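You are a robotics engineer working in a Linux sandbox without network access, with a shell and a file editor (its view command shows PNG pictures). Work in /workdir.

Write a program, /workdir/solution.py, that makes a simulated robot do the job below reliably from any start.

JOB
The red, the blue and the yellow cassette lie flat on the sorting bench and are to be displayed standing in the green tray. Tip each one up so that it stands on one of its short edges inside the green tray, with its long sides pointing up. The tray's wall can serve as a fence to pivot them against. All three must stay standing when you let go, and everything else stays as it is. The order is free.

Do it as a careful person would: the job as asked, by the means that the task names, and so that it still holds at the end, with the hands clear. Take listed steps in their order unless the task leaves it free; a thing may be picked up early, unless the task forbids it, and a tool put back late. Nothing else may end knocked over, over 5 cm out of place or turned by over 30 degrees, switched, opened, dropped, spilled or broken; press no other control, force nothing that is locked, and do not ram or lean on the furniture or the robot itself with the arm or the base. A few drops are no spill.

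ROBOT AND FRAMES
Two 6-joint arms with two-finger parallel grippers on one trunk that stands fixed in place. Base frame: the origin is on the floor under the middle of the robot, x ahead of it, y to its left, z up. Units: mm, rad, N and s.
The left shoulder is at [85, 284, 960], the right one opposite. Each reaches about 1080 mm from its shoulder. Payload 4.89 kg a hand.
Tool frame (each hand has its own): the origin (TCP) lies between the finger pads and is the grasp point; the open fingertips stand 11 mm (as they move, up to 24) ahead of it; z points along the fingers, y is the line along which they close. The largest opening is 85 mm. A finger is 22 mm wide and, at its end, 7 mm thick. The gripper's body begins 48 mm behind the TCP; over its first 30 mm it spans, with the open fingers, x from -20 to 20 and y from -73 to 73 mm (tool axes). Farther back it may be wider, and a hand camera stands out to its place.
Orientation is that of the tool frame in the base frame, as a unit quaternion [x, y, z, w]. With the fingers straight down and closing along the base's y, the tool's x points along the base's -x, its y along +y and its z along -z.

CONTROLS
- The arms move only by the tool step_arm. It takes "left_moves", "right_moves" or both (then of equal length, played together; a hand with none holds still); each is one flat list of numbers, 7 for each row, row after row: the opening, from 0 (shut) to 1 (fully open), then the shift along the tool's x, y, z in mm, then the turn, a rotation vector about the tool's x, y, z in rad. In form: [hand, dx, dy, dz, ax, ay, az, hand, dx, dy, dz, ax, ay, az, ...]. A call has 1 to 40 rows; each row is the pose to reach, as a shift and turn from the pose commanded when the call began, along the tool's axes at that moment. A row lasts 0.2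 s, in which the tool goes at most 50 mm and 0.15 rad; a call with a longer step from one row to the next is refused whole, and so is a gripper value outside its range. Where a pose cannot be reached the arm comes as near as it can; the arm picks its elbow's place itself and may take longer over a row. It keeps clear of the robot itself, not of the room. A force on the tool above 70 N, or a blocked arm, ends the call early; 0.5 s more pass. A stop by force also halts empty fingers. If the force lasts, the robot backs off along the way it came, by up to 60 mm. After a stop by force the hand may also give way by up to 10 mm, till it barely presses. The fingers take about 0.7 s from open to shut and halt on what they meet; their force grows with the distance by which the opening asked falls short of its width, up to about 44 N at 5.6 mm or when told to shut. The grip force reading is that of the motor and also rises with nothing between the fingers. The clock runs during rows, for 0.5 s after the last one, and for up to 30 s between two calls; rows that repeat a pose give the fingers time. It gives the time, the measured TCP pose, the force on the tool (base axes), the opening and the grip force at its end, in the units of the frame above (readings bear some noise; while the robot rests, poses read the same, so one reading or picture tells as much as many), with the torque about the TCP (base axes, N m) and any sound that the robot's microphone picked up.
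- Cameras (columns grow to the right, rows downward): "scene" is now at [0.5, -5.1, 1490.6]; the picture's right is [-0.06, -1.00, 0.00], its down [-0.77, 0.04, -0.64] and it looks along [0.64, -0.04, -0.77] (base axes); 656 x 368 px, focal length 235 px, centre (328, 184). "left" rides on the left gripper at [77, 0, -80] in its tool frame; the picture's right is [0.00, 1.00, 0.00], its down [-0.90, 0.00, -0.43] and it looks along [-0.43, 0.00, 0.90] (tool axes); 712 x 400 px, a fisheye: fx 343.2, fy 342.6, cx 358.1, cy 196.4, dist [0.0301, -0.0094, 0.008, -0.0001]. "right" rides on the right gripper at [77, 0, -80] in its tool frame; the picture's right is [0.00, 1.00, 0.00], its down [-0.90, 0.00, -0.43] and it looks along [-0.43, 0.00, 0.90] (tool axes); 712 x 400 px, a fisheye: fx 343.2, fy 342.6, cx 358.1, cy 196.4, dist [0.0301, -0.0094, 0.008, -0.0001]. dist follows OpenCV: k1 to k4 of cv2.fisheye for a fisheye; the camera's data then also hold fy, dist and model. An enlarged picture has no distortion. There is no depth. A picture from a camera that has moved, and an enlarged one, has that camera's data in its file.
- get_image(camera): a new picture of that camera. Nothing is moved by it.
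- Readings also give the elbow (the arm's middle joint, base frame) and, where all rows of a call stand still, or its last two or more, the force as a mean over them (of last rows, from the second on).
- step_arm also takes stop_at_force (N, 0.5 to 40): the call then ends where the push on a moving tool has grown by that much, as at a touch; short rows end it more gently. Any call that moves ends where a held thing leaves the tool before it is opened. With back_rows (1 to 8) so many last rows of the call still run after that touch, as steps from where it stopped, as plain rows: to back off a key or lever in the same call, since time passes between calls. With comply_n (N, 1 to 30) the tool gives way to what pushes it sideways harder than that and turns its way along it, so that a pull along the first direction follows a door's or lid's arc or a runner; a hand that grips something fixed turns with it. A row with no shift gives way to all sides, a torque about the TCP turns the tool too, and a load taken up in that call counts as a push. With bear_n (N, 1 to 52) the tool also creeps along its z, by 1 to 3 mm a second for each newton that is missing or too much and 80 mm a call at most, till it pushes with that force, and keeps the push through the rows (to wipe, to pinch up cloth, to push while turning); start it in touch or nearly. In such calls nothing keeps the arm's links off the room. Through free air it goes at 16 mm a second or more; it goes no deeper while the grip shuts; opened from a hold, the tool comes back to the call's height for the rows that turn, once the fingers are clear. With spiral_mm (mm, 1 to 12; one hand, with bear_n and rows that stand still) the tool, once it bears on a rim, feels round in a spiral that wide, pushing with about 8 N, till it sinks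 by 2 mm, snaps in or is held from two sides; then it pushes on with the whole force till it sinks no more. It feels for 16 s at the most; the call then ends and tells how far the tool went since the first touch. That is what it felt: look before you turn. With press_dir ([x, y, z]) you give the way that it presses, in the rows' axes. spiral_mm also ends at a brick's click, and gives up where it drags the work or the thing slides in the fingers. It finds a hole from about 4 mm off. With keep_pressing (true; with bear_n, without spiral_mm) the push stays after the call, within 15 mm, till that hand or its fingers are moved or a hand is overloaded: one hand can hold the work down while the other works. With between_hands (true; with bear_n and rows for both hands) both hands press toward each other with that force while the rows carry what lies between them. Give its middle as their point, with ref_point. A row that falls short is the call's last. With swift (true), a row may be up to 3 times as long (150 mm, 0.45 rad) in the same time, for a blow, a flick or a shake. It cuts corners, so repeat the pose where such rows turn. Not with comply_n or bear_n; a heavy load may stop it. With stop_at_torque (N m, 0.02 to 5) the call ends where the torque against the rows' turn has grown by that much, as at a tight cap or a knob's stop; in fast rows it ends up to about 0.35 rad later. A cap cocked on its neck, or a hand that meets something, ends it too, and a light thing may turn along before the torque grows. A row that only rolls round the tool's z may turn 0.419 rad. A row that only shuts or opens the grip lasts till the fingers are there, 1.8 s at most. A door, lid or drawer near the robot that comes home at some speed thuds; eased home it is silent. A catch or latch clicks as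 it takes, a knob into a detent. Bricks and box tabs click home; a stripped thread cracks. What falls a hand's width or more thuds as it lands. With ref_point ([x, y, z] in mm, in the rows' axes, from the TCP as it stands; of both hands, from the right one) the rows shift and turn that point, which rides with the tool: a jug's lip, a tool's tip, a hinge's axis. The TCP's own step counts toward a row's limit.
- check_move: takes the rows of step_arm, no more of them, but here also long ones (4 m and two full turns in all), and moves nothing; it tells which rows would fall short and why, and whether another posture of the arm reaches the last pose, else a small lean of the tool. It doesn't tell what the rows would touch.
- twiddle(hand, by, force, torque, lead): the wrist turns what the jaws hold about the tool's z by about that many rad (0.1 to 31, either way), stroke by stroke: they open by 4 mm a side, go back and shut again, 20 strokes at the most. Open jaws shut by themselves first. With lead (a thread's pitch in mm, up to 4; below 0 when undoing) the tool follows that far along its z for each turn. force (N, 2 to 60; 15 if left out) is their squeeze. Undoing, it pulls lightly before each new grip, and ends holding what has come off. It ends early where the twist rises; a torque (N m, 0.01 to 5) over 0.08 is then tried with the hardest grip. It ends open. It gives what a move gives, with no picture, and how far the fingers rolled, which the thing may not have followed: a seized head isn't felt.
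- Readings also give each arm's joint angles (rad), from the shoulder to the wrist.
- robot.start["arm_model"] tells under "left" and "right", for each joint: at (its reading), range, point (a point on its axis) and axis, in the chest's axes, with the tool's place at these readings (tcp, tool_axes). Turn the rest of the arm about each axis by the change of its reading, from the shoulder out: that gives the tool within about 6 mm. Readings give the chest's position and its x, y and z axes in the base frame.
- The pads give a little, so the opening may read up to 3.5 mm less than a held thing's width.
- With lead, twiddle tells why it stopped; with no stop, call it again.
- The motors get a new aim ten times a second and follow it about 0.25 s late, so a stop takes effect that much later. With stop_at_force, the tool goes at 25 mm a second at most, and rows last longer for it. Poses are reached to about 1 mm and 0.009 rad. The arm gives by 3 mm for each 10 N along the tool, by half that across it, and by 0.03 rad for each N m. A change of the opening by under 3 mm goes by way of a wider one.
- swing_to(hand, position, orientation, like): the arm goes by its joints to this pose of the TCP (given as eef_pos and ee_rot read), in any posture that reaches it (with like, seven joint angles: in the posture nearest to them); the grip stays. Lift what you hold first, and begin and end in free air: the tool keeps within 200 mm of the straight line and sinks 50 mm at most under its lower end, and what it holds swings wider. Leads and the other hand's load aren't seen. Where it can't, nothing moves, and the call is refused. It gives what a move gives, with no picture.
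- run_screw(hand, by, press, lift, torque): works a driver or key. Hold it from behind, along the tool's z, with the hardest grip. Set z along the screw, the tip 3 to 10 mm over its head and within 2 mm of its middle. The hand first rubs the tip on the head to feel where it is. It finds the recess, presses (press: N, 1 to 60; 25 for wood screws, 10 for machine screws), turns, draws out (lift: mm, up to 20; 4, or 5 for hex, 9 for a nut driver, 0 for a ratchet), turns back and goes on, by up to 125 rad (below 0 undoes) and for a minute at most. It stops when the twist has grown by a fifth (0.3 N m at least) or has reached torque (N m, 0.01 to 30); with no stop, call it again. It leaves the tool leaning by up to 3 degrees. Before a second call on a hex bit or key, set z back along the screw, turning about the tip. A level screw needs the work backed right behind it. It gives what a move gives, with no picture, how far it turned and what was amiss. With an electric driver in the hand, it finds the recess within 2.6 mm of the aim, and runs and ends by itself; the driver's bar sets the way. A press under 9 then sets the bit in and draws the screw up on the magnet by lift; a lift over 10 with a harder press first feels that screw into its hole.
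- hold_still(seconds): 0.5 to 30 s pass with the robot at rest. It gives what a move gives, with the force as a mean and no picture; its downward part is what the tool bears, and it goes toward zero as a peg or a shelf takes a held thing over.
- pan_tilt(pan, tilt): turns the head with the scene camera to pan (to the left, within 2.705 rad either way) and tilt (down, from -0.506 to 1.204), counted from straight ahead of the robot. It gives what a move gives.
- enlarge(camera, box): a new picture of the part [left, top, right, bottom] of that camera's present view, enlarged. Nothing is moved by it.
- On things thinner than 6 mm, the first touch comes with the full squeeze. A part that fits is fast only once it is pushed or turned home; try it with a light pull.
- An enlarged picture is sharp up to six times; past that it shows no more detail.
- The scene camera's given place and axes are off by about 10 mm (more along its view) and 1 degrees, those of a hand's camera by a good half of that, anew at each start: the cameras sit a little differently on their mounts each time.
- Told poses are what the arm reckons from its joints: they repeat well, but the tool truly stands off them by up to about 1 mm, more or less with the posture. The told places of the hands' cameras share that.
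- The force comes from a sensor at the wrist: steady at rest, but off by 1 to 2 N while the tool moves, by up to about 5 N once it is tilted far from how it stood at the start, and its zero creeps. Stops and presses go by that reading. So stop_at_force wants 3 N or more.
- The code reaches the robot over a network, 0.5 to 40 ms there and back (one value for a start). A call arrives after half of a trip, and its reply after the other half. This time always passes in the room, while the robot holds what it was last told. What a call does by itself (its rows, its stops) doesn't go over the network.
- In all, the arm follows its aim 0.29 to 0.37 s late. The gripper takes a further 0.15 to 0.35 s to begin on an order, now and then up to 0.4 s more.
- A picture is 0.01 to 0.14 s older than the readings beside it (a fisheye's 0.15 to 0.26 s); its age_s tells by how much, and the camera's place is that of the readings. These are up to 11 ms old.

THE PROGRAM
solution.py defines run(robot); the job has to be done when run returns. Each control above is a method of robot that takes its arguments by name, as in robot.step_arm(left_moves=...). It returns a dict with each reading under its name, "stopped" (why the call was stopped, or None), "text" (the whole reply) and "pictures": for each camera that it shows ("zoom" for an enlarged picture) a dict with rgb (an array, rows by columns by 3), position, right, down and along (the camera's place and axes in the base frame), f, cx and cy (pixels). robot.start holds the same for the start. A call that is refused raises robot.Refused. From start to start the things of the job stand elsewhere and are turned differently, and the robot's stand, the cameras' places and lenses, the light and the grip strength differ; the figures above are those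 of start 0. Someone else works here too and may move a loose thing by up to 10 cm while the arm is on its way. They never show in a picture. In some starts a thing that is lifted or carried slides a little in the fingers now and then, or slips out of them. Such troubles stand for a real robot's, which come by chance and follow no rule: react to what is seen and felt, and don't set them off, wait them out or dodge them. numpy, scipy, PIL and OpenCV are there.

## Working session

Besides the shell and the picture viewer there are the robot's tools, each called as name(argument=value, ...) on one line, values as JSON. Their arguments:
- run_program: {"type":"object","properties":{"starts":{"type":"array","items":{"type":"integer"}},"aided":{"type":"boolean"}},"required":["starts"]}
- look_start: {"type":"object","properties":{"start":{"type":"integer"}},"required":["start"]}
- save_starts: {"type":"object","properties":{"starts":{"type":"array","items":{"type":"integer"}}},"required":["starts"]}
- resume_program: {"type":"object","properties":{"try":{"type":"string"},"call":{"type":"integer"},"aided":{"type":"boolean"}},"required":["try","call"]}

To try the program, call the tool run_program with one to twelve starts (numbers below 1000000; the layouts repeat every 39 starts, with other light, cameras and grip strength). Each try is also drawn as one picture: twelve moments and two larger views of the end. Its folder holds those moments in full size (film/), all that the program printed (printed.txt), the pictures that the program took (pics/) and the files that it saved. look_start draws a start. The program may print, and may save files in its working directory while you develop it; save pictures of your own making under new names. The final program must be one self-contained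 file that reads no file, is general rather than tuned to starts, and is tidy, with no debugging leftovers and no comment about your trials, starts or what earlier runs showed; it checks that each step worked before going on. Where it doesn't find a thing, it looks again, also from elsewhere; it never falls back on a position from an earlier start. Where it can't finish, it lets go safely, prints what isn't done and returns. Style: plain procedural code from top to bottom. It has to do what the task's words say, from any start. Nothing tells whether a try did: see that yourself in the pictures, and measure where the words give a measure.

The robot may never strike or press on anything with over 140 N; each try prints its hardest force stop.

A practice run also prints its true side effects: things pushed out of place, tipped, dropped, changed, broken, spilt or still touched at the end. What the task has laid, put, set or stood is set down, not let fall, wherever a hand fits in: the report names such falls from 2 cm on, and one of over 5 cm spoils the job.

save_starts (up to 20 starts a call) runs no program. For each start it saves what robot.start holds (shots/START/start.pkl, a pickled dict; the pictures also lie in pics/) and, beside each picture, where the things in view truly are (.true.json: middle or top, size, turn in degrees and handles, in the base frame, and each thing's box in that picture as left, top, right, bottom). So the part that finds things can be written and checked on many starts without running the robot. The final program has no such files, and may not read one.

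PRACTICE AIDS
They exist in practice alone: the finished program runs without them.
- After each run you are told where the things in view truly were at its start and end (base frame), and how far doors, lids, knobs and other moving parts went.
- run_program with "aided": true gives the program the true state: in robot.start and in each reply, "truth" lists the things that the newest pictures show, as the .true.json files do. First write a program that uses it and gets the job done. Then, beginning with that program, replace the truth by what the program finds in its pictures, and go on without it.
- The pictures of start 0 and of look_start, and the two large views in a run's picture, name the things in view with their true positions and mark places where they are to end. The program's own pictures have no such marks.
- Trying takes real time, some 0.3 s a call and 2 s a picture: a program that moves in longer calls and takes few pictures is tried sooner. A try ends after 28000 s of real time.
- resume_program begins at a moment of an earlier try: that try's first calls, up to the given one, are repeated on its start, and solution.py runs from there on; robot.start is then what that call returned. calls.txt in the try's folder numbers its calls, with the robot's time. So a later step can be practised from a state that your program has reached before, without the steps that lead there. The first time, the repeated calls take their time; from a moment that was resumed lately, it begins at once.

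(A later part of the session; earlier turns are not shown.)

```bash
cd /workdir && ls -la . src && cat src/p1.py && cat src/p2.py
```

```text
.:
total 116
drwxr-xr-x  8 agent agent 4096 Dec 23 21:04 .
drwxr-xr-x 22 root  root  4096 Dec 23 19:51 ..
-rw-r--r--  1 agent agent 1352 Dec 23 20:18 e1.py
-rw-r--r--  1 agent agent 2838 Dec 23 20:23 e2.py
-rw-r--r--  1 agent agent 2311 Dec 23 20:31 e3.py
-rw-r--r--  1 agent agent 1226 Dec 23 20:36 e4.py
-rw-r--r--  1 agent agent 1319 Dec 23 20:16 kin.py
-rw-r--r--  1 agent agent  494 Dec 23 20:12 mont.py
-rw-r--r--  1 agent agent 1640 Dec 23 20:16 mot.py
drwxr-xr-x  2 agent agent 4096 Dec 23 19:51 pics
drwxr-xr-x 16 agent agent 4096 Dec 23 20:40 runs
-rw-r--r--  1 agent agent  608 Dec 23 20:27 sh.py
drwxr-xr-x 41 agent agent 4096 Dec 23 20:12 shots
-rw-r--r--  1 agent agent 4185 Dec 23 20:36 solution.py
drwxr-xr-x  2 agent agent 4096 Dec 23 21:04 src
-rw-r--r--  1 agent agent 1179 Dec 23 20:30 st1.py
drwxr-xr-x  3 agent agent 4096 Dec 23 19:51 start0
-rw-r--r--  1 agent agent 1589 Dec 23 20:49 t1.py
-rw-r--r--  1 agent agent  876 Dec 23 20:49 t2.py
-rw-r--r--  1 agent agent  864 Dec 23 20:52 t3.py
-rw-r--r--  1 agent agent  707 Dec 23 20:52 t4.py
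-rw-r--r--  1 agent agent 1548 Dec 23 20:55 t5.py
-rw-r--r--  1 agent agent  936 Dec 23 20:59 t6.py
-rw-r--r--  1 agent agent  918 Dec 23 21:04 t7.py
-rw-r--r--  1 agent agent 1090 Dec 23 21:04 t8.py
-rw-r--r--  1 agent agent  616 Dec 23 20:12 tbl.py
drwxr-xr-x  2 agent agent 4096 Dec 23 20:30 v
-rw-r--r--  1 agent agent  697 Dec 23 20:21 vis.py

src:
total 48
drwxr-xr-x 2 agent agent  4096 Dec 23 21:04 .
drwxr-xr-x 8 agent agent  4096 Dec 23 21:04 ..
-rw-r--r-- 1 agent agent  3038 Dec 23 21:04 p1.py
-rw-r--r-- 1 agent agent 17952 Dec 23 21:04 p2.py
-rw-r--r-- 1 agent agent 14674 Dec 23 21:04 p3.py
"""Stand the three cassettes on a short edge in the green tray.

The hand cameras survey the bench for the cassettes, the tray and the height of everything else.
A cassette is gripped across its width, near one end, with a leaning hand, turned upright and set
down in the tray. One that lies out of reach or hemmed in is first slid to a better place under
the fingertips. Units: mm, rad, N. Poses are 4 x 4 matrices in the base frame.
"""
import itertools

import cv2
import numpy as np
from scipy import fft, ndimage, optimize
from scipy.spatial.transform import Rotation

BENCH = 800.0
TRAY_FLOOR = BENCH + 4
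TRAY = np.array([113.4, 103.4, 25.0])      # half sizes at the rim
CASSETTE = np.array([50.0, 32.0, 6.0])     # half sizes; z points out of the label
COLOURS = ("red", "yellow", "blue")
SIDE = {"left": 1, "right": -1}
OPEN = 85.0
OVER_RIM = 70.0                            # a cassette comes in this high over the tray's floor
UP = np.array([0.0, 0.0, 1.0])
GRID_ORIGIN, GRID_CELL, GRID_SHAPE = np.array([380.0, -800.0, BENCH]), 4.0, (240, 400, 72)


# ---------------------------------------------------------------- geometry

def frame(position=(0, 0, 0), turn=(0, 0, 0)):
    """Pose from a position and a rotation vector or matrix."""
    pose = np.eye(4)
    turn = np.asarray(turn, float)
    pose[:3, :3] = turn if turn.ndim == 2 else cv2.Rodrigues(turn)[0]
    pose[:3, 3] = position
    return pose


def inverse(pose):
    return np.linalg.inv(pose)


def apply(pose, points):
    return np.asarray(points, float) @ pose[:3, :3].T + pose[:3, 3]


def shifted(pose, by):
    return frame(by) @ pose


def yaw_of(pose):
    return np.arctan2(pose[1, 0], pose[0, 0])


def turn_between(a, b):
    """Rotation vector from pose a to pose b, in a's axes."""
    return Rotation.from_matrix(a[:3, :3].T @ b[:3, :3]).as_rotvec()


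def gap_between(a, b):
    """Distance and angle between two poses."""
    return np.linalg.norm(a[:3, 3] - b[:3, 3]), np.linalg.norm(turn_between(a, b))


def hand_pose(position, yaw, lean):
    """Fingers down, the camera's side toward yaw and lifted by lean."""
    return frame(position, UP * yaw) @ frame(turn=(0, -lean, 0)) @ frame(turn=(np.pi, 0, 0))


def fingertip(opening):
    """How far the fingertips stand ahead of the TCP."""
    return np.sqrt(57.5 ** 2 - (37 - (OPEN - opening) / 2) ** 2) - 33


def gripper_balls(opening):
    """The hand as balls (x, y, z, radius) in the tool frame; the first 16 are the finger pads."""
    tip, half = fingertip(opening), opening / 2
    balls = [(x, s * (half + 3.5), tip - z, 6) for z in (6, 15, 24, 33) for x in (-5, 5) for s in (-1, 1)]
    for s in (-1, 1):
        balls += [(0, s * (half + 14), tip - 47, 17), (0, s * (half / 2 + 35), -58, 18),
                  (0, s * 55, -76, 19), (0, s * 20, -68, 24)]
    balls += [(82, -6, -94, 20), (82, 6, -94, 20), (55, 0, -110, 12), (-43, 0, -95, 23)]
    balls += [(0, 0, z, 39) for z in (-118, -145, -175, -205)] + [(0, 0, -242, 44), (0, 0, -270, 42)]
    return np.array(balls, float)


# ---------------------------------------------------------------- pictures

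def make_view(picture, hand, tool, opening, mount):
    """A hand camera's picture with its channels and a mask of what the fingers leave free."""
    told = frame(picture["position"], np.column_stack([picture[k] for k in ("right", "down", "along")]))
    rgb = np.ascontiguousarray(picture["rgb"])
    soft = cv2.GaussianBlur(rgb.astype(np.float32), (0, 0), 0.7)
    green = (soft[..., 1] - np.maximum(soft[..., 0], soft[..., 2])) / (soft.max(-1) + 25)
    view = dict(picture, rgb=rgb, hand=hand, tool=tool, told=told, pose=told @ mount,
                channels=np.dstack([soft.max(-1), soft.min(-1), 20 + 900 * np.clip(green, 0, 0.2)]))
    free = np.zeros(rgb.shape[:2], np.uint8)
    free[3:-3, 3:-3] = 1
    rows, columns = np.indices(free.shape)
    free[np.hypot(columns - view["cx"], rows - view["cy"]) > 1.1 * view["f"]] = 0
    balls = gripper_balls(opening)[:24]
    centres = apply(tool, balls[:, :3])
    reach = np.linalg.norm(centres - view["pose"][:3, 3], axis=1)
    for (u, v), radius in zip(project(view, centres), view["f"] * (balls[:, 3] + 6) / reach):
        cv2.circle(free, (int(u), int(v)), int(radius), 0, -1)
    view["free"] = free
    return view


def project(view, points, camera=None):
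    """Pixel of each point in a fisheye view."""
    camera = view["pose"] if camera is None else camera
    x, y, z = np.moveaxis((points - camera[:3, 3]) @ camera[:3, :3], -1, 0)
    r = np.hypot(x, y) + 1e-9
    t = np.arctan2(r, z)
    k = view["dist"]
    scale = t * (1 + t ** 2 * (k[0] + t ** 2 * (k[1] + t ** 2 * (k[2] + t ** 2 * k[3])))) / r
    return np.stack([view["cx"] + view["f"] * x * scale, view["cy"] + view["fy"] * y * scale], -1) - 0.5


def sample(image, pixels):
    grid = pixels.astype(np.float32).reshape(-1, pixels.shape[-2], 2)
    values = cv2.remap(image, grid, None, cv2.INTER_LINEAR)
    return values.reshape(pixels.shape[:-1] + image.shape[2:])


def hide_box(view, pose, half):
    """Take a box out of the view's free part."""
    corners = apply(pose, np.array(list(itertools.product((-1, 0, 1), repeat=3))) * (half + 3))
    cv2.fillConvexPoly(view["free"], cv2.convexHull(project(view, corners).astype(np.int32)), 0)


# ---------------------------------------------------------------- edge models
# A model has a row (x, y, z, nx, ny, channel) for each edge point; n points to the darker side.
# Channels: 0 brightest colour, 1 whiteness, 2 greenness.

def rectangle_edges(half_x, low, high, step, channel):
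    rows = []
    for x in np.linspace(-half_x, half_x, int(2 * half_x / step) + 2)[1:-1]:
        rows += [(x, low, 0, 0, -1, channel), (x, high, 0, 0, 1, channel)]
    for y in np.linspace(low, high, int((high - low) / step) + 2)[1:-1]:
        rows += [(-half_x, y, 0, -1, 0, channel), (half_x, y, 0, 1, 0, channel)]
    return np.array(rows, float)


def label_edges():
    """Coloured label, white title strip, black window and its two white hubs."""
    rows = [*rectangle_edges(45.4, -14.5, 27.5, 4, 0), *rectangle_edges(42.6, 14.0, 25.7, 4, 1)]
    for x in np.linspace(-14, 14, 9):
        rows += [(x, -7.0, 0, 0, 1, 0), (x, 8.7, 0, 0, -1, 0)]
    for angle in np.arange(0.5, 12) * np.pi / 6:
        c, s = np.cos(angle), np.sin(angle)
        rows += [(x + 5.9 * c, 0.9 + 5.9 * s, 0, c, s, 1) for x in (-21.6, 21.6)]
        rows.append((22.4 * np.sign(c) + 7.9 * c, 0.9 + 7.9 * s, 0, -c, -s, 0))
    return np.array(rows) + (0, 0, CASSETTE[2], 0, 0, 0)


LABEL = label_edges()
SHELL = rectangle_edges(CASSETTE[0] - 0.4, 0.3 - CASSETTE[1], CASSETTE[1] - 0.3, 3, 0) * (1, 1, 1, -1, -1, 1)
RIM = rectangle_edges(TRAY[0], -TRAY[1], TRAY[1], 10, 2) + (0, 0, TRAY[2], 0, 0, 0)


def edges_of(kind, pose, view):
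    """The tray's rim where it is the outline, or the face that a cassette turns to the view."""
    eye = apply(inverse(pose), view["pose"][:3, 3])
    if kind == "tray":
        return RIM[((eye[:2] - RIM[:, :2]) * RIM[:, 3:5]).sum(1) < 0]
    if eye[2] > 0:
        return LABEL
    side_shows = ((eye[:2] - SHELL[:, :2]) * SHELL[:, 3:5]).sum(1) < 0
    return SHELL + np.outer(np.where(side_shows, 1, -1) * (CASSETTE[2] - 1), (0, 0, 1, 0, 0, 0))


def seek_edges(view, pose, edges, reach):
    """Search across each model edge, up to reach pixels either way, for a step from light to dark."""
    across = np.column_stack([edges[:, 3:5], np.zeros(len(edges))])
    at = project(view, apply(pose, edges[:, :3]))
    tangent = project(view, apply(pose, edges[:, :3] + np.cross(UP, across))) - at
    normal = tangent[:, ::-1] * (1, -1) / (np.linalg.norm(tangent, axis=1, keepdims=True) + 1e-9)
    normal *= np.sign(((project(view, apply(pose, edges[:, :3] + across)) - at) * normal).sum(1))[:, None]
    steps = np.arange(-reach - 1.5, reach + 1.6, 0.5)
    line = at[:, None] + steps[:, None] * normal[:, None]
    index = np.arange(len(edges))
    profile = sample(view["channels"], line)[index, :, edges[:, 5].astype(int)]
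    fall = profile[:, :-4] - profile[:, 4:]
    best = 1 + np.argmax((fall * np.exp(-0.5 * (steps[2:-2] / reach) ** 2))[:, 1:-1], axis=1)
    before, peak, after = fall[index, best - 1], fall[index, best], fall[index, best + 1]
    offset = steps[best + 2] + 0.25 * np.clip((after - before) / np.maximum(2 * peak - before - after, 1e-6), -1, 1)
    shown = sample(view["free"], line).min(1) > 0
    found = shown & (peak > 5 + 0.06 * profile[index, best]) & (peak >= np.maximum(before, after))
    return at + offset[:, None] * normal, normal, offset, shown, found


def support(view, kind, pose):
    """Share of the model in view, and the share of that which lies on edges in the picture."""
    _, _, offset, shown, found = seek_edges(view, pose, edges_of(kind, pose, view), 3)
    return shown.mean(), (found & (abs(offset) < (2.5 if kind == "tray" else 1.3))).sum() / max(shown.sum(), 1)


def fit_edges(sightings, spread, reaches):
    """Fit numbers x, each expected within its spread of zero, so that the models lie on the edges.

    sightings(x) lists (view, camera pose, kind, thing's pose).
    """
    spread = np.asarray(spread, float)
    x = np.zeros(len(spread))
    for reach in reaches:
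        matches = []
        for view, camera, kind, pose in sightings(x):
            edges = edges_of(kind, pose, view)
            pixel, normal, _, _, found = seek_edges(dict(view, pose=camera), pose, edges, reach)
            matches.append((edges[found, :3], pixel[found], normal[found]))

        def misfit(numbers):
            return np.concatenate([((project(view, apply(pose, points), camera) - pixel) * normal).sum(1)
                                   for (view, camera, _, pose), (points, pixel, normal)
                                   in zip(sightings(numbers), matches)])

        error = misfit(x)
        slope = np.column_stack([(misfit(x + step) - error) * 1e3 for step in np.diag(spread * 1e-3)])
        change = np.zeros(len(x))
        for scale in np.geomspace(reach, max(0.2 * reach, 0.6), 5):
            weighted = slope.T / (1 + ((error + slope @ change) / scale) ** 2) ** 2
            change = -np.linalg.solve(weighted @ slope + np.eye(len(x)), weighted @ error + x / spread)
        x = x + change * spread
    return x


def slid(pose, x):
    """The pose moved over a level surface by x = (dx, dy, turn about its middle)."""
    return frame(pose[:3, 3] + (x[0], x[1], 0), UP * x[2]) @ frame(turn=pose[:3, :3])


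def fit_level(views, kind, pose, reaches=(8, 5, 3, 2, 2)):
    return slid(pose, fit_edges(lambda x: [(v, v["pose"], kind, slid(pose, x)) for v in views], (10, 10, 0.2), reaches))


def fit_free(views, pose, spread, reaches):
    """A cassette's pose with all six freedoms; spread is for shifts along and turns about its axes."""
    x = fit_edges(lambda x: [(v, v["pose"], "cassette", pose @ frame(x[:3], x[3:])) for v in views], spread, reaches)
    return pose @ frame(x[:3], x[3:])


# ---------------------------------------------------------------- finding things

def lying(x, y, yaw, level, face_up=True):
    return frame((x, y, level + CASSETTE[2]), UP * yaw) @ frame(turn=(0 if face_up else np.pi, 0, 0))


def match_plane(view, edges, plane, count, size=288):
    """The best poses of an edge model that lies in a plane, judged by the directions of gradients."""
    cell = 2.5
    x, y = np.meshgrid(*[(np.arange(size) - size / 2) * cell] * 2, indexing="ij")
    pixels = project(view, apply(plane, np.dstack([x, y, np.full_like(x, edges[0, 2])])))
    free = cv2.erode(sample(view["free"], pixels), np.ones((3, 3)))
    flat = cv2.GaussianBlur(sample(view["channels"], pixels), (0, 0), 0.7)
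    spectra = []
    for channel in (0, 1):
        gx, gy = np.gradient(flat[..., channel])
        field = -(gx + 1j * gy) * free / (np.hypot(gx, gy) + 2 + 0.04 * flat[..., channel])
        spectra.append(fft.fft2(field.astype(np.complex64)))
    turns = np.radians(np.arange(0, 360, 5))
    scores = []
    for turn in turns:
        cells = (edges[:, 0] + 1j * edges[:, 1]) * np.exp(1j * turn) / cell
        normals = (edges[:, 3] + 1j * edges[:, 4]) * np.exp(1j * turn)
        model = np.zeros((2, size, size), np.complex64)
        np.add.at(model, (edges[:, 5].astype(int), np.rint(cells.real).astype(int), np.rint(cells.imag).astype(int)),
                  normals / len(edges))
        scores.append(fft.ifft2((np.array(spectra) * fft.fft2(model).conj()).sum(0)).real)
    best, which = np.max(scores, 0), np.argmax(scores, 0)
    peaks = np.argwhere(best == ndimage.maximum_filter(best, 17))
    peaks = sorted(map(tuple, peaks), key=lambda p: -best[p])[:count]
    return [plane @ frame((x[p], y[p], 0), UP * turns[which[p]]) for p in peaks if best[p] > 0.25]


def label_colour(view, pose):
    """Name of the label's colour, measured against its white strip."""
    along = np.linspace(-40, 40, 21)
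    paint, white = (sample(view["rgb"], project(view, apply(pose, [(x, y, CASSETTE[2]) for x in along]))) + 1.0
                    for y in (-11, 24))
    paint = np.log(paint / np.percentile(white, 70, axis=0))
    paint = np.median(paint - paint.mean(1, keepdims=True), axis=0)
    hues = np.array([(0.82, -0.41, -0.41), (0.45, 0.36, -0.81), (-0.7, 0.0, 0.7)])
    return COLOURS[np.argmax(hues @ paint)]


def find_labels(views):
    """Cassettes that lie label up, each as the list of its sightings (view, pose, quality), best first."""
    groups = []
    for view in views:
        eye, along = view["pose"][:3, 3], view["pose"][:3, 2]
        middle = eye + along * (eye[2] - BENCH) / max(-along[2], 0.5)
        for pose in match_plane(view, LABEL, lying(middle[0], middle[1], 0, BENCH), 3):
            pose = fit_free([view], pose, (5, 5, 6, 0.02, 0.02, 0.1), (4, 4, 3, 2, 2))
            shown, share = support(view, "cassette", pose)
            if shown > 0.7 and share > 0.55:
                group = next((g for g in groups if np.all(np.less(gap_between(g[-1][1], pose), (40, 0.15)))), None)
                if group is None:
                    groups.append(group := [])
                group.append((view, pose, shown * share))
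    return sorted(groups, key=lambda group: -sum(quality for _, _, quality in group))


def find_tray(views, near=None):
    """The tray's pose, searched round near or round the largest green patch; None if unsure."""
    if near is None:
        x, y = np.mgrid[350:1300:8.0, -800:800:8.0]
        pixels = [project(v, np.dstack([x, y, np.full_like(x, BENCH + 30)])) for v in views]
        free = [sample(v["free"], p) for v, p in zip(views, pixels)]
        green = sum(f * (sample(v["channels"], p)[..., 2] > 110) for v, p, f in zip(views, pixels, free))
        patch = ndimage.uniform_filter(green / (np.sum(free, 0) + 0.5), 25)
        peak = np.unravel_index(np.argmax(patch), patch.shape)
        near, span, yaws = frame((x[peak], y[peak], BENCH + TRAY[2])), 48, np.arange(0, 180, 6)
    else:
        span, yaws = 120, np.arange(-36, 37, 6)
    views = [v for v in views if support(v, "tray", near)[0] > 0.2]
    if not views:
        return None
    shifts = np.array(list(itertools.product(np.arange(-span, span + 1, 12.0), repeat=2))) @ np.eye(2, 3)
    guesses = []
    for yaw in np.radians(yaws):
        pose = slid(near, (0, 0, yaw))
        score = 0
        for view in views:
            edges = edges_of("tray", pose, view)[::2]
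            for inset, sign in ((-9, 1), (9, -1)):
                points = apply(pose, edges[:, :3] + inset * edges[:, 3:5] @ np.eye(2, 3))
                pixels = project(view, points + shifts[:, None])
                green = sample(view["channels"], pixels)[..., 2] > 80
                score = score + sign * ((green - 0.5) * sample(view["free"], pixels)).sum(1)
        guesses.append((score.max(), shifted(pose, shifts[np.argmax(score)])))
    guess = max(guesses, key=lambda g: g[0])[1]
    fits = [fit_level(views, "tray", slid(guess, (0, 0, turn)), (14, 10, 6, 4, 3)) for turn in (0, np.pi / 2)]
    shares = [np.mean([support(v, "tray", pose)[1] for v in views]) for pose in fits]
    return fits[np.argmax(shares)], max(shares)


def calibrate(groups):
    """How each hand camera sits on its mount, from lying cassettes that were seen from many sides."""
    corners = np.array([(x, y, CASSETTE[2]) for x in (-40, 40) for y in (-14, 26)])
    places = [lying(*group[0][1][:2, 3], yaw_of(group[0][1]), BENCH) for group in groups]
    seen = [[project(view, apply(pose, corners)) for view, pose, _ in group] for group in groups]

    def mounts(x):
        return {hand: frame(5 * x[6 * i:6 * i + 3], 0.007 * x[6 * i + 3:6 * i + 6]) for i, hand in enumerate(SIDE)}

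    def misfit(x):
        mount, errors = mounts(x), [x[:12]]
        for i, group in enumerate(groups):
            points = apply(slid(places[i], x[12 + 3 * i:15 + 3 * i]), corners)
            errors += [(project(view, points, view["told"] @ mount[view["hand"]]) - pixels).ravel()
                       for (view, _, _), pixels in zip(group, seen[i])]
        return np.concatenate(errors)

    return mounts(optimize.least_squares(misfit, np.zeros(12 + 3 * len(groups)), loss="soft_l1", f_scale=1.5).x)


# ---------------------------------------------------------------- heights

def stereo(first, second):
    """Depths from two views of like height, in a made-up camera that looks straight down."""
    size, focal = 640, 260.0
    eye = first["pose"][:3, 3]
    base = second["pose"][:3, 3] - eye
    length = np.linalg.norm(base)
    right = base / length
    along = (right * right[2] - UP) / np.sqrt(1 - right[2] ** 2)
    camera = frame(eye, np.column_stack([right, np.cross(along, right), along]))
    u, v = np.meshgrid(*[(np.arange(size) - size / 2) / focal] * 2)
    rays = np.dstack([u, v, np.ones_like(u)]) @ camera[:3, :3].T
    least, count = int(focal * length / (eye[2] - BENCH)) - 8, 112
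    images, masks = [], []
    for view in (first, second):
        pixels = project(view, view["pose"][:3, 3] + rays)
        images.append(cv2.copyMakeBorder(sample(view["rgb"], pixels), 0, 0, least + count, 0, cv2.BORDER_CONSTANT))
        masks.append(sample(view["free"], pixels) > 0)
    matcher = cv2.StereoSGBM_create(least, count, 5, P1=600, P2=4800, disp12MaxDiff=1, uniquenessRatio=10,
                                    speckleWindowSize=60, speckleRange=1, mode=cv2.STEREO_SGBM_MODE_HH)
    shift = matcher.compute(*images)[:, least + count:] / 16.0
    rows, columns = np.indices(shift.shape)
    good = (shift >= least) & masks[0] & masks[1][rows, np.maximum(columns - shift, 0).astype(int)]
    good &= masks[1][rows, np.maximum(columns - least - 8, 0)]
    over_bench = (shift - focal * length * rays[..., 2] / (BENCH - eye[2]))[good]
    terms, tilt = np.dstack([u, v, np.ones_like(u)]), np.zeros(3)
    for band in (3, 2, 1, 0.6):
        on_bench = abs(over_bench - terms[good] @ tilt) < band
        tilt = np.linalg.lstsq(terms[good][on_bench], over_bench[on_bench], rcond=None)[0]
    depth = focal * length / np.maximum(shift - terms @ tilt, 1)
    return dict(camera=camera, focal=focal, depth=np.where(good, depth, np.nan).astype(np.float32),
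                points=(eye + rays * depth[..., None])[good])


def raised_points(pairs):
    """Points above the bench that another pair confirms, and that no more pairs see through than confirm."""
    points = np.vstack([p["points"][p["points"][:, 2] > BENCH + 6] for p in pairs])
    agree, against = np.zeros((2, len(points)))
    for pair in pairs:
        local = apply(inverse(pair["camera"]), points)
        size = len(pair["depth"])
        u, v = np.clip(np.rint(local[:, :2] / local[:, 2:] * pair["focal"] + size / 2), 0, size - 1).astype(int).T
        beyond = pair["depth"][v, u] - local[:, 2]
        agree += abs(beyond) < 5
        against += beyond > 7
    return points[(agree >= 2) & (agree > against)]


def height_map(points):
    """Top of what stands on each cell of the bench, over the bench."""
    cells = np.rint((points[:, :2] - GRID_ORIGIN[:2]) / GRID_CELL).astype(int)
    inside = np.all((cells >= 0) & (cells < GRID_SHAPE[:2]), axis=1)
    heights, counts = np.zeros((2, *GRID_SHAPE[:2]))
    np.maximum.at(heights, tuple(cells[inside].T), points[inside, 2] - BENCH)
    np.add.at(counts, tuple(cells[inside].T), 1)
    heights[counts < 3] = 0
    return ndimage.rank_filter(heights, -4, size=3)


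def bench_map(pairs):
    """Cells that lie on the bench and not at its edge."""
    points = np.vstack([p["points"][abs(p["points"][:, 2] - BENCH) < 3] for p in pairs])
    edges = [origin + GRID_CELL * (np.arange(n + 1) - 0.5) for origin, n in zip(GRID_ORIGIN, GRID_SHAPE[:2])]
    seen = ndimage.binary_opening(np.histogram2d(points[:, 0], points[:, 1], edges)[0] >= 3, np.ones((7, 7)))
    bench = np.zeros(GRID_SHAPE[:2], np.uint8)
    cv2.fillConvexPoly(bench, cv2.convexHull(np.argwhere(seen)[:, ::-1].astype(np.int32)), 1)
    return ndimage.binary_erosion(bench, iterations=5)
```

```bash
cd /workdir && cat src/p3.py && cat mot.py && cat t8.py t7.py
```

```text
# ---------------------------------------------------------------- the arms

UPPER_ARM, FOREARM, WRIST_OFFSET, WRIST_LINK, HAND_LENGTH = 425.0, 392.0, 134.0, 100.0, 242.0
JOINT_LOW = np.array([-2.9, -1.6, 0.0, -1.1, 0.4, -2.95])
JOINT_HIGH = np.array([2.9, 1.9, 2.7, 4.6, 2.75, 2.95])


def dot(a, b):
    return (a * b).sum(-1)


def arm_chain(hand, joints):
    """Tool poses, and balls round the forearm and wrist, for arrays of joint angles."""
    s, q = SIDE[hand], joints[..., None]
    ahead = np.cos(q[..., 0, :]) * (1, 0, 0) - s * np.sin(q[..., 0, :]) * (0, 1, 0)
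    across = np.cross(UP, ahead)
    upper, fore, link = (ahead * np.sin(a) + UP * np.cos(a) for a in (
        q[..., 1, :], q[..., 1, :] + q[..., 2, :], q[..., 1, :] + q[..., 2, :] - q[..., 3, :] + np.pi / 2))
    elbow = (60, 420 * s, 960) + UPPER_ARM * upper
    first = elbow + FOREARM * fore
    second = first - s * WRIST_OFFSET * across
    z = np.cross(across, link) * np.sin(q[..., 4, :]) - s * across * np.cos(q[..., 4, :])
    x = s * np.cross(z, link) * np.sin(q[..., 5, :]) - link * np.cos(q[..., 5, :])
    poses = np.zeros(joints.shape[:-1] + (4, 4))
    poses[..., :3, :] = np.stack([x, np.cross(z, x), z, second + WRIST_LINK * link + HAND_LENGTH * z], -1)
    poses[..., 3, 3] = 1
    centres = [first - length * fore for length in (0, 60, 120, 190)]
    centres += [first + s * 20 * across, (first + second) / 2, second - 25 * link, second + 35 * link]
    return poses, np.stack(centres, -2)


def arm_joints(hand, poses):
    """Joint angles for arrays of tool poses, and the slack in mm: below zero, out of reach."""
    s, x, z = SIDE[hand], poses[..., :3, 0], poses[..., :3, 2]
    wrist = poses[..., :3, 3] - HAND_LENGTH * z - (60, 420 * s, 960)
    radius = np.maximum(np.hypot(wrist[..., 0], wrist[..., 1]), WRIST_OFFSET)
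    heading = np.arctan2(wrist[..., 1], wrist[..., 0]) + s * np.arcsin(WRIST_OFFSET / radius)
    ahead = np.stack([np.cos(heading), np.sin(heading), 0 * heading], -1)
    across = np.cross(UP, ahead)
    link = np.cross(z, across)
    sine = np.linalg.norm(link, axis=-1) + 1e-9
    link /= sine[..., None]
    out, high = dot(wrist - WRIST_LINK * link, ahead), (wrist - WRIST_LINK * link)[..., 2]
    span = np.hypot(out, high)
    elbow = np.arccos(np.clip((span ** 2 - UPPER_ARM ** 2 - FOREARM ** 2) / (2 * UPPER_ARM * FOREARM), -1, 1))
    shoulder = np.arctan2(out, high) - np.arctan2(FOREARM * np.sin(elbow), UPPER_ARM + FOREARM * np.cos(elbow))
    joints = np.stack([-s * heading, shoulder, elbow, shoulder + elbow + np.arctan2(link[..., 2], dot(link, ahead)),
                       np.arctan2(sine, -s * dot(z, across)),
                       s * np.arctan2(dot(x, np.cross(z, link)), -dot(x, link))], -1)
    in_range = 100 * np.minimum(joints - JOINT_LOW, JOINT_HIGH - joints).min(-1)
    return joints, np.minimum(np.minimum(UPPER_ARM + FOREARM - 7 - span, in_range), wrist[..., 0] - 220)


# ---------------------------------------------------------------- room to move

CASSETTE_BALLS = np.array([(x, y, 0, 6) for x in np.linspace(-45, 45, 6) for y in np.linspace(-27, 27, 4)])


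def ball_centres(poses, balls):
    return np.einsum("...ij,bj->...bi", poses[..., :3, :3], balls[:, :3]) + poses[..., None, :3, 3]


def grid_cells(points):
    cells = np.rint((points - GRID_ORIGIN) / GRID_CELL).astype(int)
    return tuple(np.moveaxis(np.clip(cells, 0, np.array(GRID_SHAPE) - 1), -1, 0))


def box_distance(points, pose, half):
    outside = abs(apply(inverse(pose), points)) - half
    return np.linalg.norm(np.maximum(outside, 0), axis=-1) + np.minimum(outside.max(-1), 0)


def distance_field(heights, boxes):
    """Distance from each grid point to the clutter, leaving out the boxes (pose, half sizes)."""
    cells = np.moveaxis(np.indices(heights.shape), 0, -1) * GRID_CELL @ np.eye(2, 3) + GRID_ORIGIN
    heights = heights.copy()
    for pose, half in boxes:
        tops = cells + np.minimum(heights, 2 * (pose[2, 3] - BENCH))[..., None] * UP
        heights[box_distance(tops, pose, half) < 11] = 0
    solid = GRID_CELL * np.arange(GRID_SHAPE[2]) < heights[..., None]
    return (ndimage.distance_transform_edt(~solid) * GRID_CELL).astype(np.float32)


def distance(job, points, without):
    """Distance from points to the clutter, the tray's walls and all cassettes but one."""
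    local = abs(apply(inverse(job.tray), points)) - TRAY
    rim = np.hypot(*np.moveaxis(np.maximum(local[..., :2], 0), -1, 0)) + np.minimum(local[..., :2].max(-1), 0)
    wall = np.hypot(np.maximum(abs(rim + 3.7) - 3.7, 0), np.maximum(local[..., 2], 0))
    nearest = np.minimum(job.field[grid_cells(points)] + np.maximum(points[..., 2] - BENCH - 284, 0), wall)
    for colour, pose in job.cassettes.items():
        if colour != without:
            nearest = np.minimum(nearest, box_distance(points, pose, CASSETTE))
    return nearest


def cassette_room(job, poses, colour):
    return distance(job, ball_centres(poses, CASSETTE_BALLS), colour).min(-1) - CASSETTE[2]


def arm_room(job, hand, poses, opening, colour=None):
    """Free room round the hand and arm at these tool poses; under -20 where out of reach."""
    joints, slack = arm_joints(hand, poses)
    room = slack - 20
    within = slack >= 0
    balls = gripper_balls(opening)
    arm = arm_chain(hand, joints[within])[1]
    centres = np.concatenate([ball_centres(poses[within], balls), arm], -2)
    radii = np.concatenate([balls[:, 3], np.full(arm.shape[-2], 54.0)])
    over_bench = centres[..., 2] - BENCH + np.where(np.arange(len(radii)) < 16, 25, 0)
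    room[within] = np.maximum((np.minimum(distance(job, centres, colour), over_bench) - radii).min(-1), -20)
    return room


# ---------------------------------------------------------------- plans

def plan_path(job, hand, goal, colour=None, held=None):
    """Tool poses along the lowest way through joint space that keeps clear, and its room."""
    def raised(pose, by):
        inward = (60, 420 * SIDE[hand], pose[2, 3]) - pose[:3, 3]
        options = np.array([shifted(pose, by * UP + share * inward) for share in np.linspace(0, 0.3, 16)])
        joints, slack = arm_joints(hand, options)
        return joints[np.argmax(slack >= 0)]

    start = tool_pose(job, hand)
    ends = arm_joints(hand, np.array([start, goal]))[0]
    best = None, -np.inf
    for height in (0, 930, 970, 1010, 1060, 1120):
        stops = [ends[0], *(raised(p, height - p[2, 3]) for p in (start, goal) if p[2, 3] < height), ends[1]]
        poses = arm_chain(hand, np.vstack([np.linspace(a, b, 60) for a, b in zip(stops, stops[1:])]))[0]
        room = arm_room(job, hand, poses, job.opening[hand] if held is None else 2 * CASSETTE[1], colour)
        lowest = poses[:, 2, 3] - 20
        if held is not None:
            room = np.minimum(room, cassette_room(job, poses @ held, colour))
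            lowest = ball_centres(poses @ held, CASSETTE_BALLS)[..., 2].min(-1) - CASSETTE[2]
        room = np.minimum(room, lowest - BENCH - 2 * TRAY[2] + 10)
        from_ends = np.minimum(*(np.linalg.norm(poses[:, :3, 3] - p[:3, 3], axis=1) for p in (start, goal)))
        spare = (room - np.minimum(min(room[0], room[-1]) - 4 + 0.2 * from_ends, 28)).min()
        if spare > best[1]:
            best = poses, spare, room.min() - min(room[0], room[-1], 5)
        if spare >= 0:
            break
    return best[0], best[2]


def face_up(pose):
    """The same box with its z on the upper side."""
    return pose if pose[2, 2] >= 0 else pose @ frame(turn=(np.pi, 0, 0))


def tip_pose(x, height, yaw, lean, opening):
    """The leaning hand whose fingertips' lowest edge is at (x, 0, height)."""
    return hand_pose((x, 0, height), yaw, lean) @ frame((11 * np.sign(lean), 0, -fingertip(opening)))


def grasp_choices(leans, insets, skews):
    """Tool poses in a cassette's frame that grip it across its width, and a cost for each."""
    choices, costs = [], []
    for end, lean, inset, skew in itertools.product((0, np.pi), leans, insets, skews):
        choices.append(frame(turn=UP * end) @ tip_pose(-inset, 1.8 - CASSETTE[2], np.radians(skew), np.radians(lean),
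                                                       2 * CASSETTE[1]))
        costs.append(0.3 * abs(lean - 45) + 0.25 * abs(inset - 25) + 0.5 * abs(skew))
    return np.array(choices), np.array(costs)


def hover_over(tools):
    """The tool drawn back and up."""
    hover = tools.copy()
    hover[..., :3, 3] += 45 * UP - 25 * tools[..., :3, 2]
    return hover


def grasp_room(job, hand, tools, colour):
    return np.minimum(arm_room(job, hand, tools, OPEN, colour), arm_room(job, hand, hover_over(tools), OPEN, colour))


def gripped(held):
    """Where the closing fingers put a cassette: square to them and midway between them."""
    y = np.array([0.0, np.sign(held[1, 1]), 0.0])
    z = held[:3, 2] * (1, 0, 1) / np.hypot(held[0, 2], held[2, 2])
    return frame(held[:3, 3] * (1, 0, 1), np.column_stack([np.cross(y, z), y, z]))


def upright(held, x, y, facing):
    """A held cassette standing on the tray's floor, gripped end up, the hand on the side of facing."""
    grip_side = apply(inverse(held), (0, 0, -100))
    long_axis = UP * np.sign(grip_side[0])
    normal = np.array([np.cos(facing), np.sin(facing), 0]) * np.sign(grip_side[2])
    return frame((x, y, TRAY_FLOOR + CASSETTE[0]), np.column_stack([long_axis, np.cross(normal, long_axis), normal]))


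def stands_in_tray(job, pose):
    return (abs(pose[2, 0]) > np.cos(np.radians(6)) and abs(pose[2, 3] - TRAY_FLOOR - CASSETTE[0]) < 8
            and np.all(abs(apply(inverse(job.tray), pose[:3, 3]))[:2] < TRAY[:2] - 10))


def plan_stand(job, hand, held, colour):
    """The best place to stand a held cassette, and its room. The tray fills from the back."""
    done = sum(stands_in_tray(job, pose) for other, pose in job.cassettes.items() if other != colour)
    away = (yaw_of(job.tray) + np.pi / 4) % (np.pi / 2) - np.pi / 4
    places, costs = [], []
    for turn in np.radians(np.arange(-180, 180, 15)):
        stand = upright(held, 0, 0, away + np.pi + turn)
        for x, y in itertools.product(np.linspace(-72, 72, 9), np.linspace(-72, 72, 9)):
            places.append(stand.copy())
            places[-1][:2, 3] = job.tray[:2, 3] + (x * np.cos(away) - y * np.sin(away), x * np.sin(away) + y * np.cos(away))
            costs.append(0.25 * abs(x - 54 + 54 * done) + 0.08 * abs(y - 36 * (-1) ** done) + 8 * abs(turn))
    places = np.array(places)
    tools = places @ inverse(held)
    room = np.minimum(grasp_room(job, hand, tools, colour), cassette_room(job, places, colour) - 5)
    room = np.minimum(room, arm_room(job, hand, shifted(tools, OVER_RIM * UP), OPEN, colour))
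    best = np.argmax(np.minimum(room, 20) + 3 * np.minimum(room, 8) - costs)
    return places[best], room[best]


def plan_grasp(job, colour):
    """The hand and tool pose with the most room both for the grasp and in the tray, and that room."""
    pose = job.cassettes[colour]
    choices, costs = grasp_choices((30, 35, 40, 45, 50), (15, 25, 32), (0, -6, 6, -12, 12))
    tools = face_up(pose) @ choices
    options = []
    for hand in SIDE:
        room = grasp_room(job, hand, tools, colour)
        score = np.minimum(room, 20) + 3 * np.minimum(room, 8) - costs + 0.01 * SIDE[hand] * pose[1, 3]
        for failed_hand, failed in job.failed:
            score -= 15 * (failed_hand == hand) * (abs(tools - failed)[:, :3].max((1, 2)) < 8)
        options += [(score[i], room[i], hand, tools[i]) for i in range(len(tools))]
    best = None
    for score, room, hand, tool in sorted(options, key=lambda o: -o[0])[:12]:
        if best and score <= best[0]:
            break
        in_tray = plan_stand(job, hand, gripped(inverse(tool) @ pose), colour)[1]
        score -= 0.5 * max(15 - in_tray, 0) + 3 * max(8 - in_tray, 0)
        if not best or score > best[0]:
            best = score, hand, tool, min(room, in_tray)
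    return best[1:]


def plan_slide(job, colour):
    """A stroke with the fingertips on the cassette that leaves it easier to grasp: hand, opening, tool poses."""
    pose = face_up(job.cassettes[colour])
    steps = np.arange(-150, 151, 25)
    moves = np.array([(x, y, turn) for x in steps for y in steps for turn in np.radians(np.arange(-60, 61, 15))
                      if np.hypot(x, y) <= 150])
    ways = np.array([[slid(pose, move * share) for share in np.linspace(0, 1, 7)] for move in moves])
    room = cassette_room(job, ways, colour)
    on_bench = job.bench[grid_cells(ball_centres(ways[:, -1], CASSETTE_BALLS))[:2]].all(-1)
    free = (room.min(1) >= np.minimum(room[:, 0] - 2, 10)) & (on_bench | ~moves.any(1))
    moves, ways = moves[free], ways[free]
    choices, costs = grasp_choices((35, 45), (25,), (0,))
    worth = np.max([np.minimum(grasp_room(job, hand, ways[:, -1, None] @ choices, colour), 25) - costs
                    for hand in SIDE], axis=(0, 2))
    worth -= worth[~moves.any(1)] + 0.04 * np.hypot(moves[:, 0], moves[:, 1]) + 2 * abs(moves[:, 2])

    best, best_score = None, 2
    for opening, spots in ((70, [(0, 0), (0, -12), (0, 12)]), (20, [(0, 0), (-25, 0), (25, 0), (0, -12), (0, 12)])):
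        presses = np.array([frame((*spot, 0)) @ tip_pose(0, CASSETTE[2], np.radians(yaw), np.radians(lean), opening)
                            for spot in spots for yaw in range(0, 360, 15) for lean in (-30, -12, 12, 25, 35, 45)])
        pads = ball_centres(presses, gripper_balls(opening)[:4])
        edge = presses[:, :3, 3] + fingertip(opening) * presses[:, :3, 2]
        edge -= 11 * np.sign(presses[:, 2, :1]) * presses[:, :3, 0]
        reach = abs(edge[:, :2]) + abs(pads[:, 1, :2] - pads[:, 0, :2]) / 2
        presses = presses[np.all(reach < CASSETTE[:2] - 6, axis=1)]
        for hand in SIDE:
            tools = pose @ presses
            first = np.minimum(*(arm_room(job, hand, t, opening, colour) for t in (tools, hover_over(tools))))
            usable = presses[first > 6]
            for i in np.argsort(-worth):
                if worth[i] <= best_score or not len(usable):
                    break
                if moves[i, 2] and opening < 70:
                    continue
                strokes = ways[i] @ usable[:, None]
                room = arm_room(job, hand, np.concatenate([strokes, hover_over(strokes[:, -1:])], 1), opening, colour).min(1)
                score = worth[i] - 0.6 * np.maximum(22 - room, 0) - 0.05 * np.linalg.norm(usable[:, :2, 3], axis=1)
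                k = np.argmax(np.where(room > 6, score, -np.inf))
                if room[k] > 6 and score[k] > best_score:
                    best, best_score = (hand, opening, strokes[k], ways[i, -1]), score[k]
    return best

import pickle
NOW={}
def note(r):
    NOW.update({k:v for k,v in r.items() if k!='pictures'}); return r
def pose(hand):
    return np.array(NOW[hand+'_eef_pos'],float),Rotation.from_quat(NOW[hand+'_ee_rot']).as_matrix()
def tool(yaw,lean):
    # camera side points to yaw; lean>0 lifts the camera side
    u=np.array([np.cos(yaw),np.sin(yaw),0])
    z=u*np.sin(lean)-UP*np.cos(lean); x=u*np.cos(lean)+UP*np.sin(lean)
    return np.column_stack([x,np.cross(z,x),z])
def play(robot,hand,poses,opening,**kw):
    for i in range(0,len(poses),40):
        p0,R0=pose(hand); rows=[]
        for p,R in poses[i:i+40]:
            rows+=[opening/85,*(R0.T@(p-p0)),*Rotation.from_matrix(R0.T@R).as_rotvec()]
        r=note(robot.step_arm(**{hand+'_moves':[float(v) for v in rows]},**kw))
        if r['stopped']: print('STOP',r['stopped']); break
    return r
def line(robot,hand,p,R,opening,step=35,hold=1,**kw):
    p0,R0=pose(hand); p=np.array(p,float); w=Rotation.from_matrix(R0.T@R).as_rotvec()
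    n=int(max(1,np.ceil(np.linalg.norm(p-p0)/step),np.ceil(np.linalg.norm(w)/0.12)))
    return play(robot,hand,[(p0+(p-p0)*k/n,R0@rot(w,k/n)) for k in range(1,n+1)]+[(p,R)]*hold,opening,**kw)
def joint(robot,hand,p,R,opening):
    p0,R0=pose(hand); a=ik(hand,p0,R0); b=ik(hand,np.array(p,float),R)
    P=[fk(hand,a+(b-a)*t)[:2] for t in np.linspace(0,1,200)]
    out=[];last=P[0]
    for c in P[1:]:
        if np.linalg.norm(c[0]-last[0])>35 or Rotation.from_matrix(last[1].T@c[1]).magnitude()>0.11: out.append(c);last=c
    return play(robot,hand,out+[P[-1]]*2,opening)
def keep(name,r):
    pickle.dump(dict(r),open(name+'.pkl','wb')); return r
from t1 import *
from types import SimpleNamespace
exec(open('src/p3.py').read())
for s in map(int,sys.argv[1:]):
    job,H=pickle.load(open(f'runs/007_start{s}/job.pkl','rb'))
    print('start',s)
    for c in range(3):
        for k in range(4):
            t=time.time();hand,tool,room=plan_grasp(job,c)
            p=job.cassettes[c]
            print('  ',c,p[:2,3],round(np.degrees(yaw_of(p))),hand,'lean',round(np.degrees(np.arcsin(tool[2,0]))),'yaw',round(np.degrees(yaw_of(tool))),'room',round(room,1),'t',round(time.time()-t,1),end=' ')
            if room>=10: break
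            t=time.time();b=plan_slide(job,c)
            if b is None: print('no slide');break
            print('slide',b[0],b[1],round(np.degrees(np.arcsin(b[2][0][2,0]))),round(np.degrees(yaw_of(b[2][0]))),'room',arm_room(job,b[0],b[2],b[1],c).min().round(1),round(time.time()-t,1)); job.cassettes[c]=b[3]
        pl,r=plan_stand(job,hand,gripped(inverse(tool)@job.cassettes[c]),c); job.cassettes[c]=pl
        print('stand',pl[:2,3]-job.tray[:2,3],round(np.degrees(np.arctan2(pl[1,2],pl[0,2]))),round(r,1))
from t1 import *
from types import SimpleNamespace
exec(open('src/p3.py').read())
import t1
for s in map(int,sys.argv[1:]):
    V,T=getviews(s); M=pickle.load(open(f'runs/007_start{s}/mount.pkl','rb'))
    V=[make_view(v,v['hand'],v['tool'],85,M[v['hand']]) for v in V if v['kind']!='cal']
    pairs=[stereo(a,b) for a,b in zip(V,V[1:]) if a['kind']==b['kind'] and a['hand']==b['hand']]
    H=height_map(raised_points(pairs))
    job=SimpleNamespace(failed=[],bench=bench_map(pairs))
    cs=sorted([t for t in T if t['name']=='cassette'],key=lambda t:-t['centre'][0])
    job.cassettes={i:frame(t['centre'],UP*np.radians(t['yaw'])) for i,t in enumerate(cs)}
    t=[t for t in T if t['name']=='tray'][0]; job.tray=frame(t['centre'],UP*np.radians(t['yaw']))
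    job.field=distance_field(H,[(job.tray,TRAY)]+[(p,CASSETTE) for p in job.cassettes.values()])
    pickle.dump((job,H),open(f'runs/007_start{s}/job.pkl','wb'))
```

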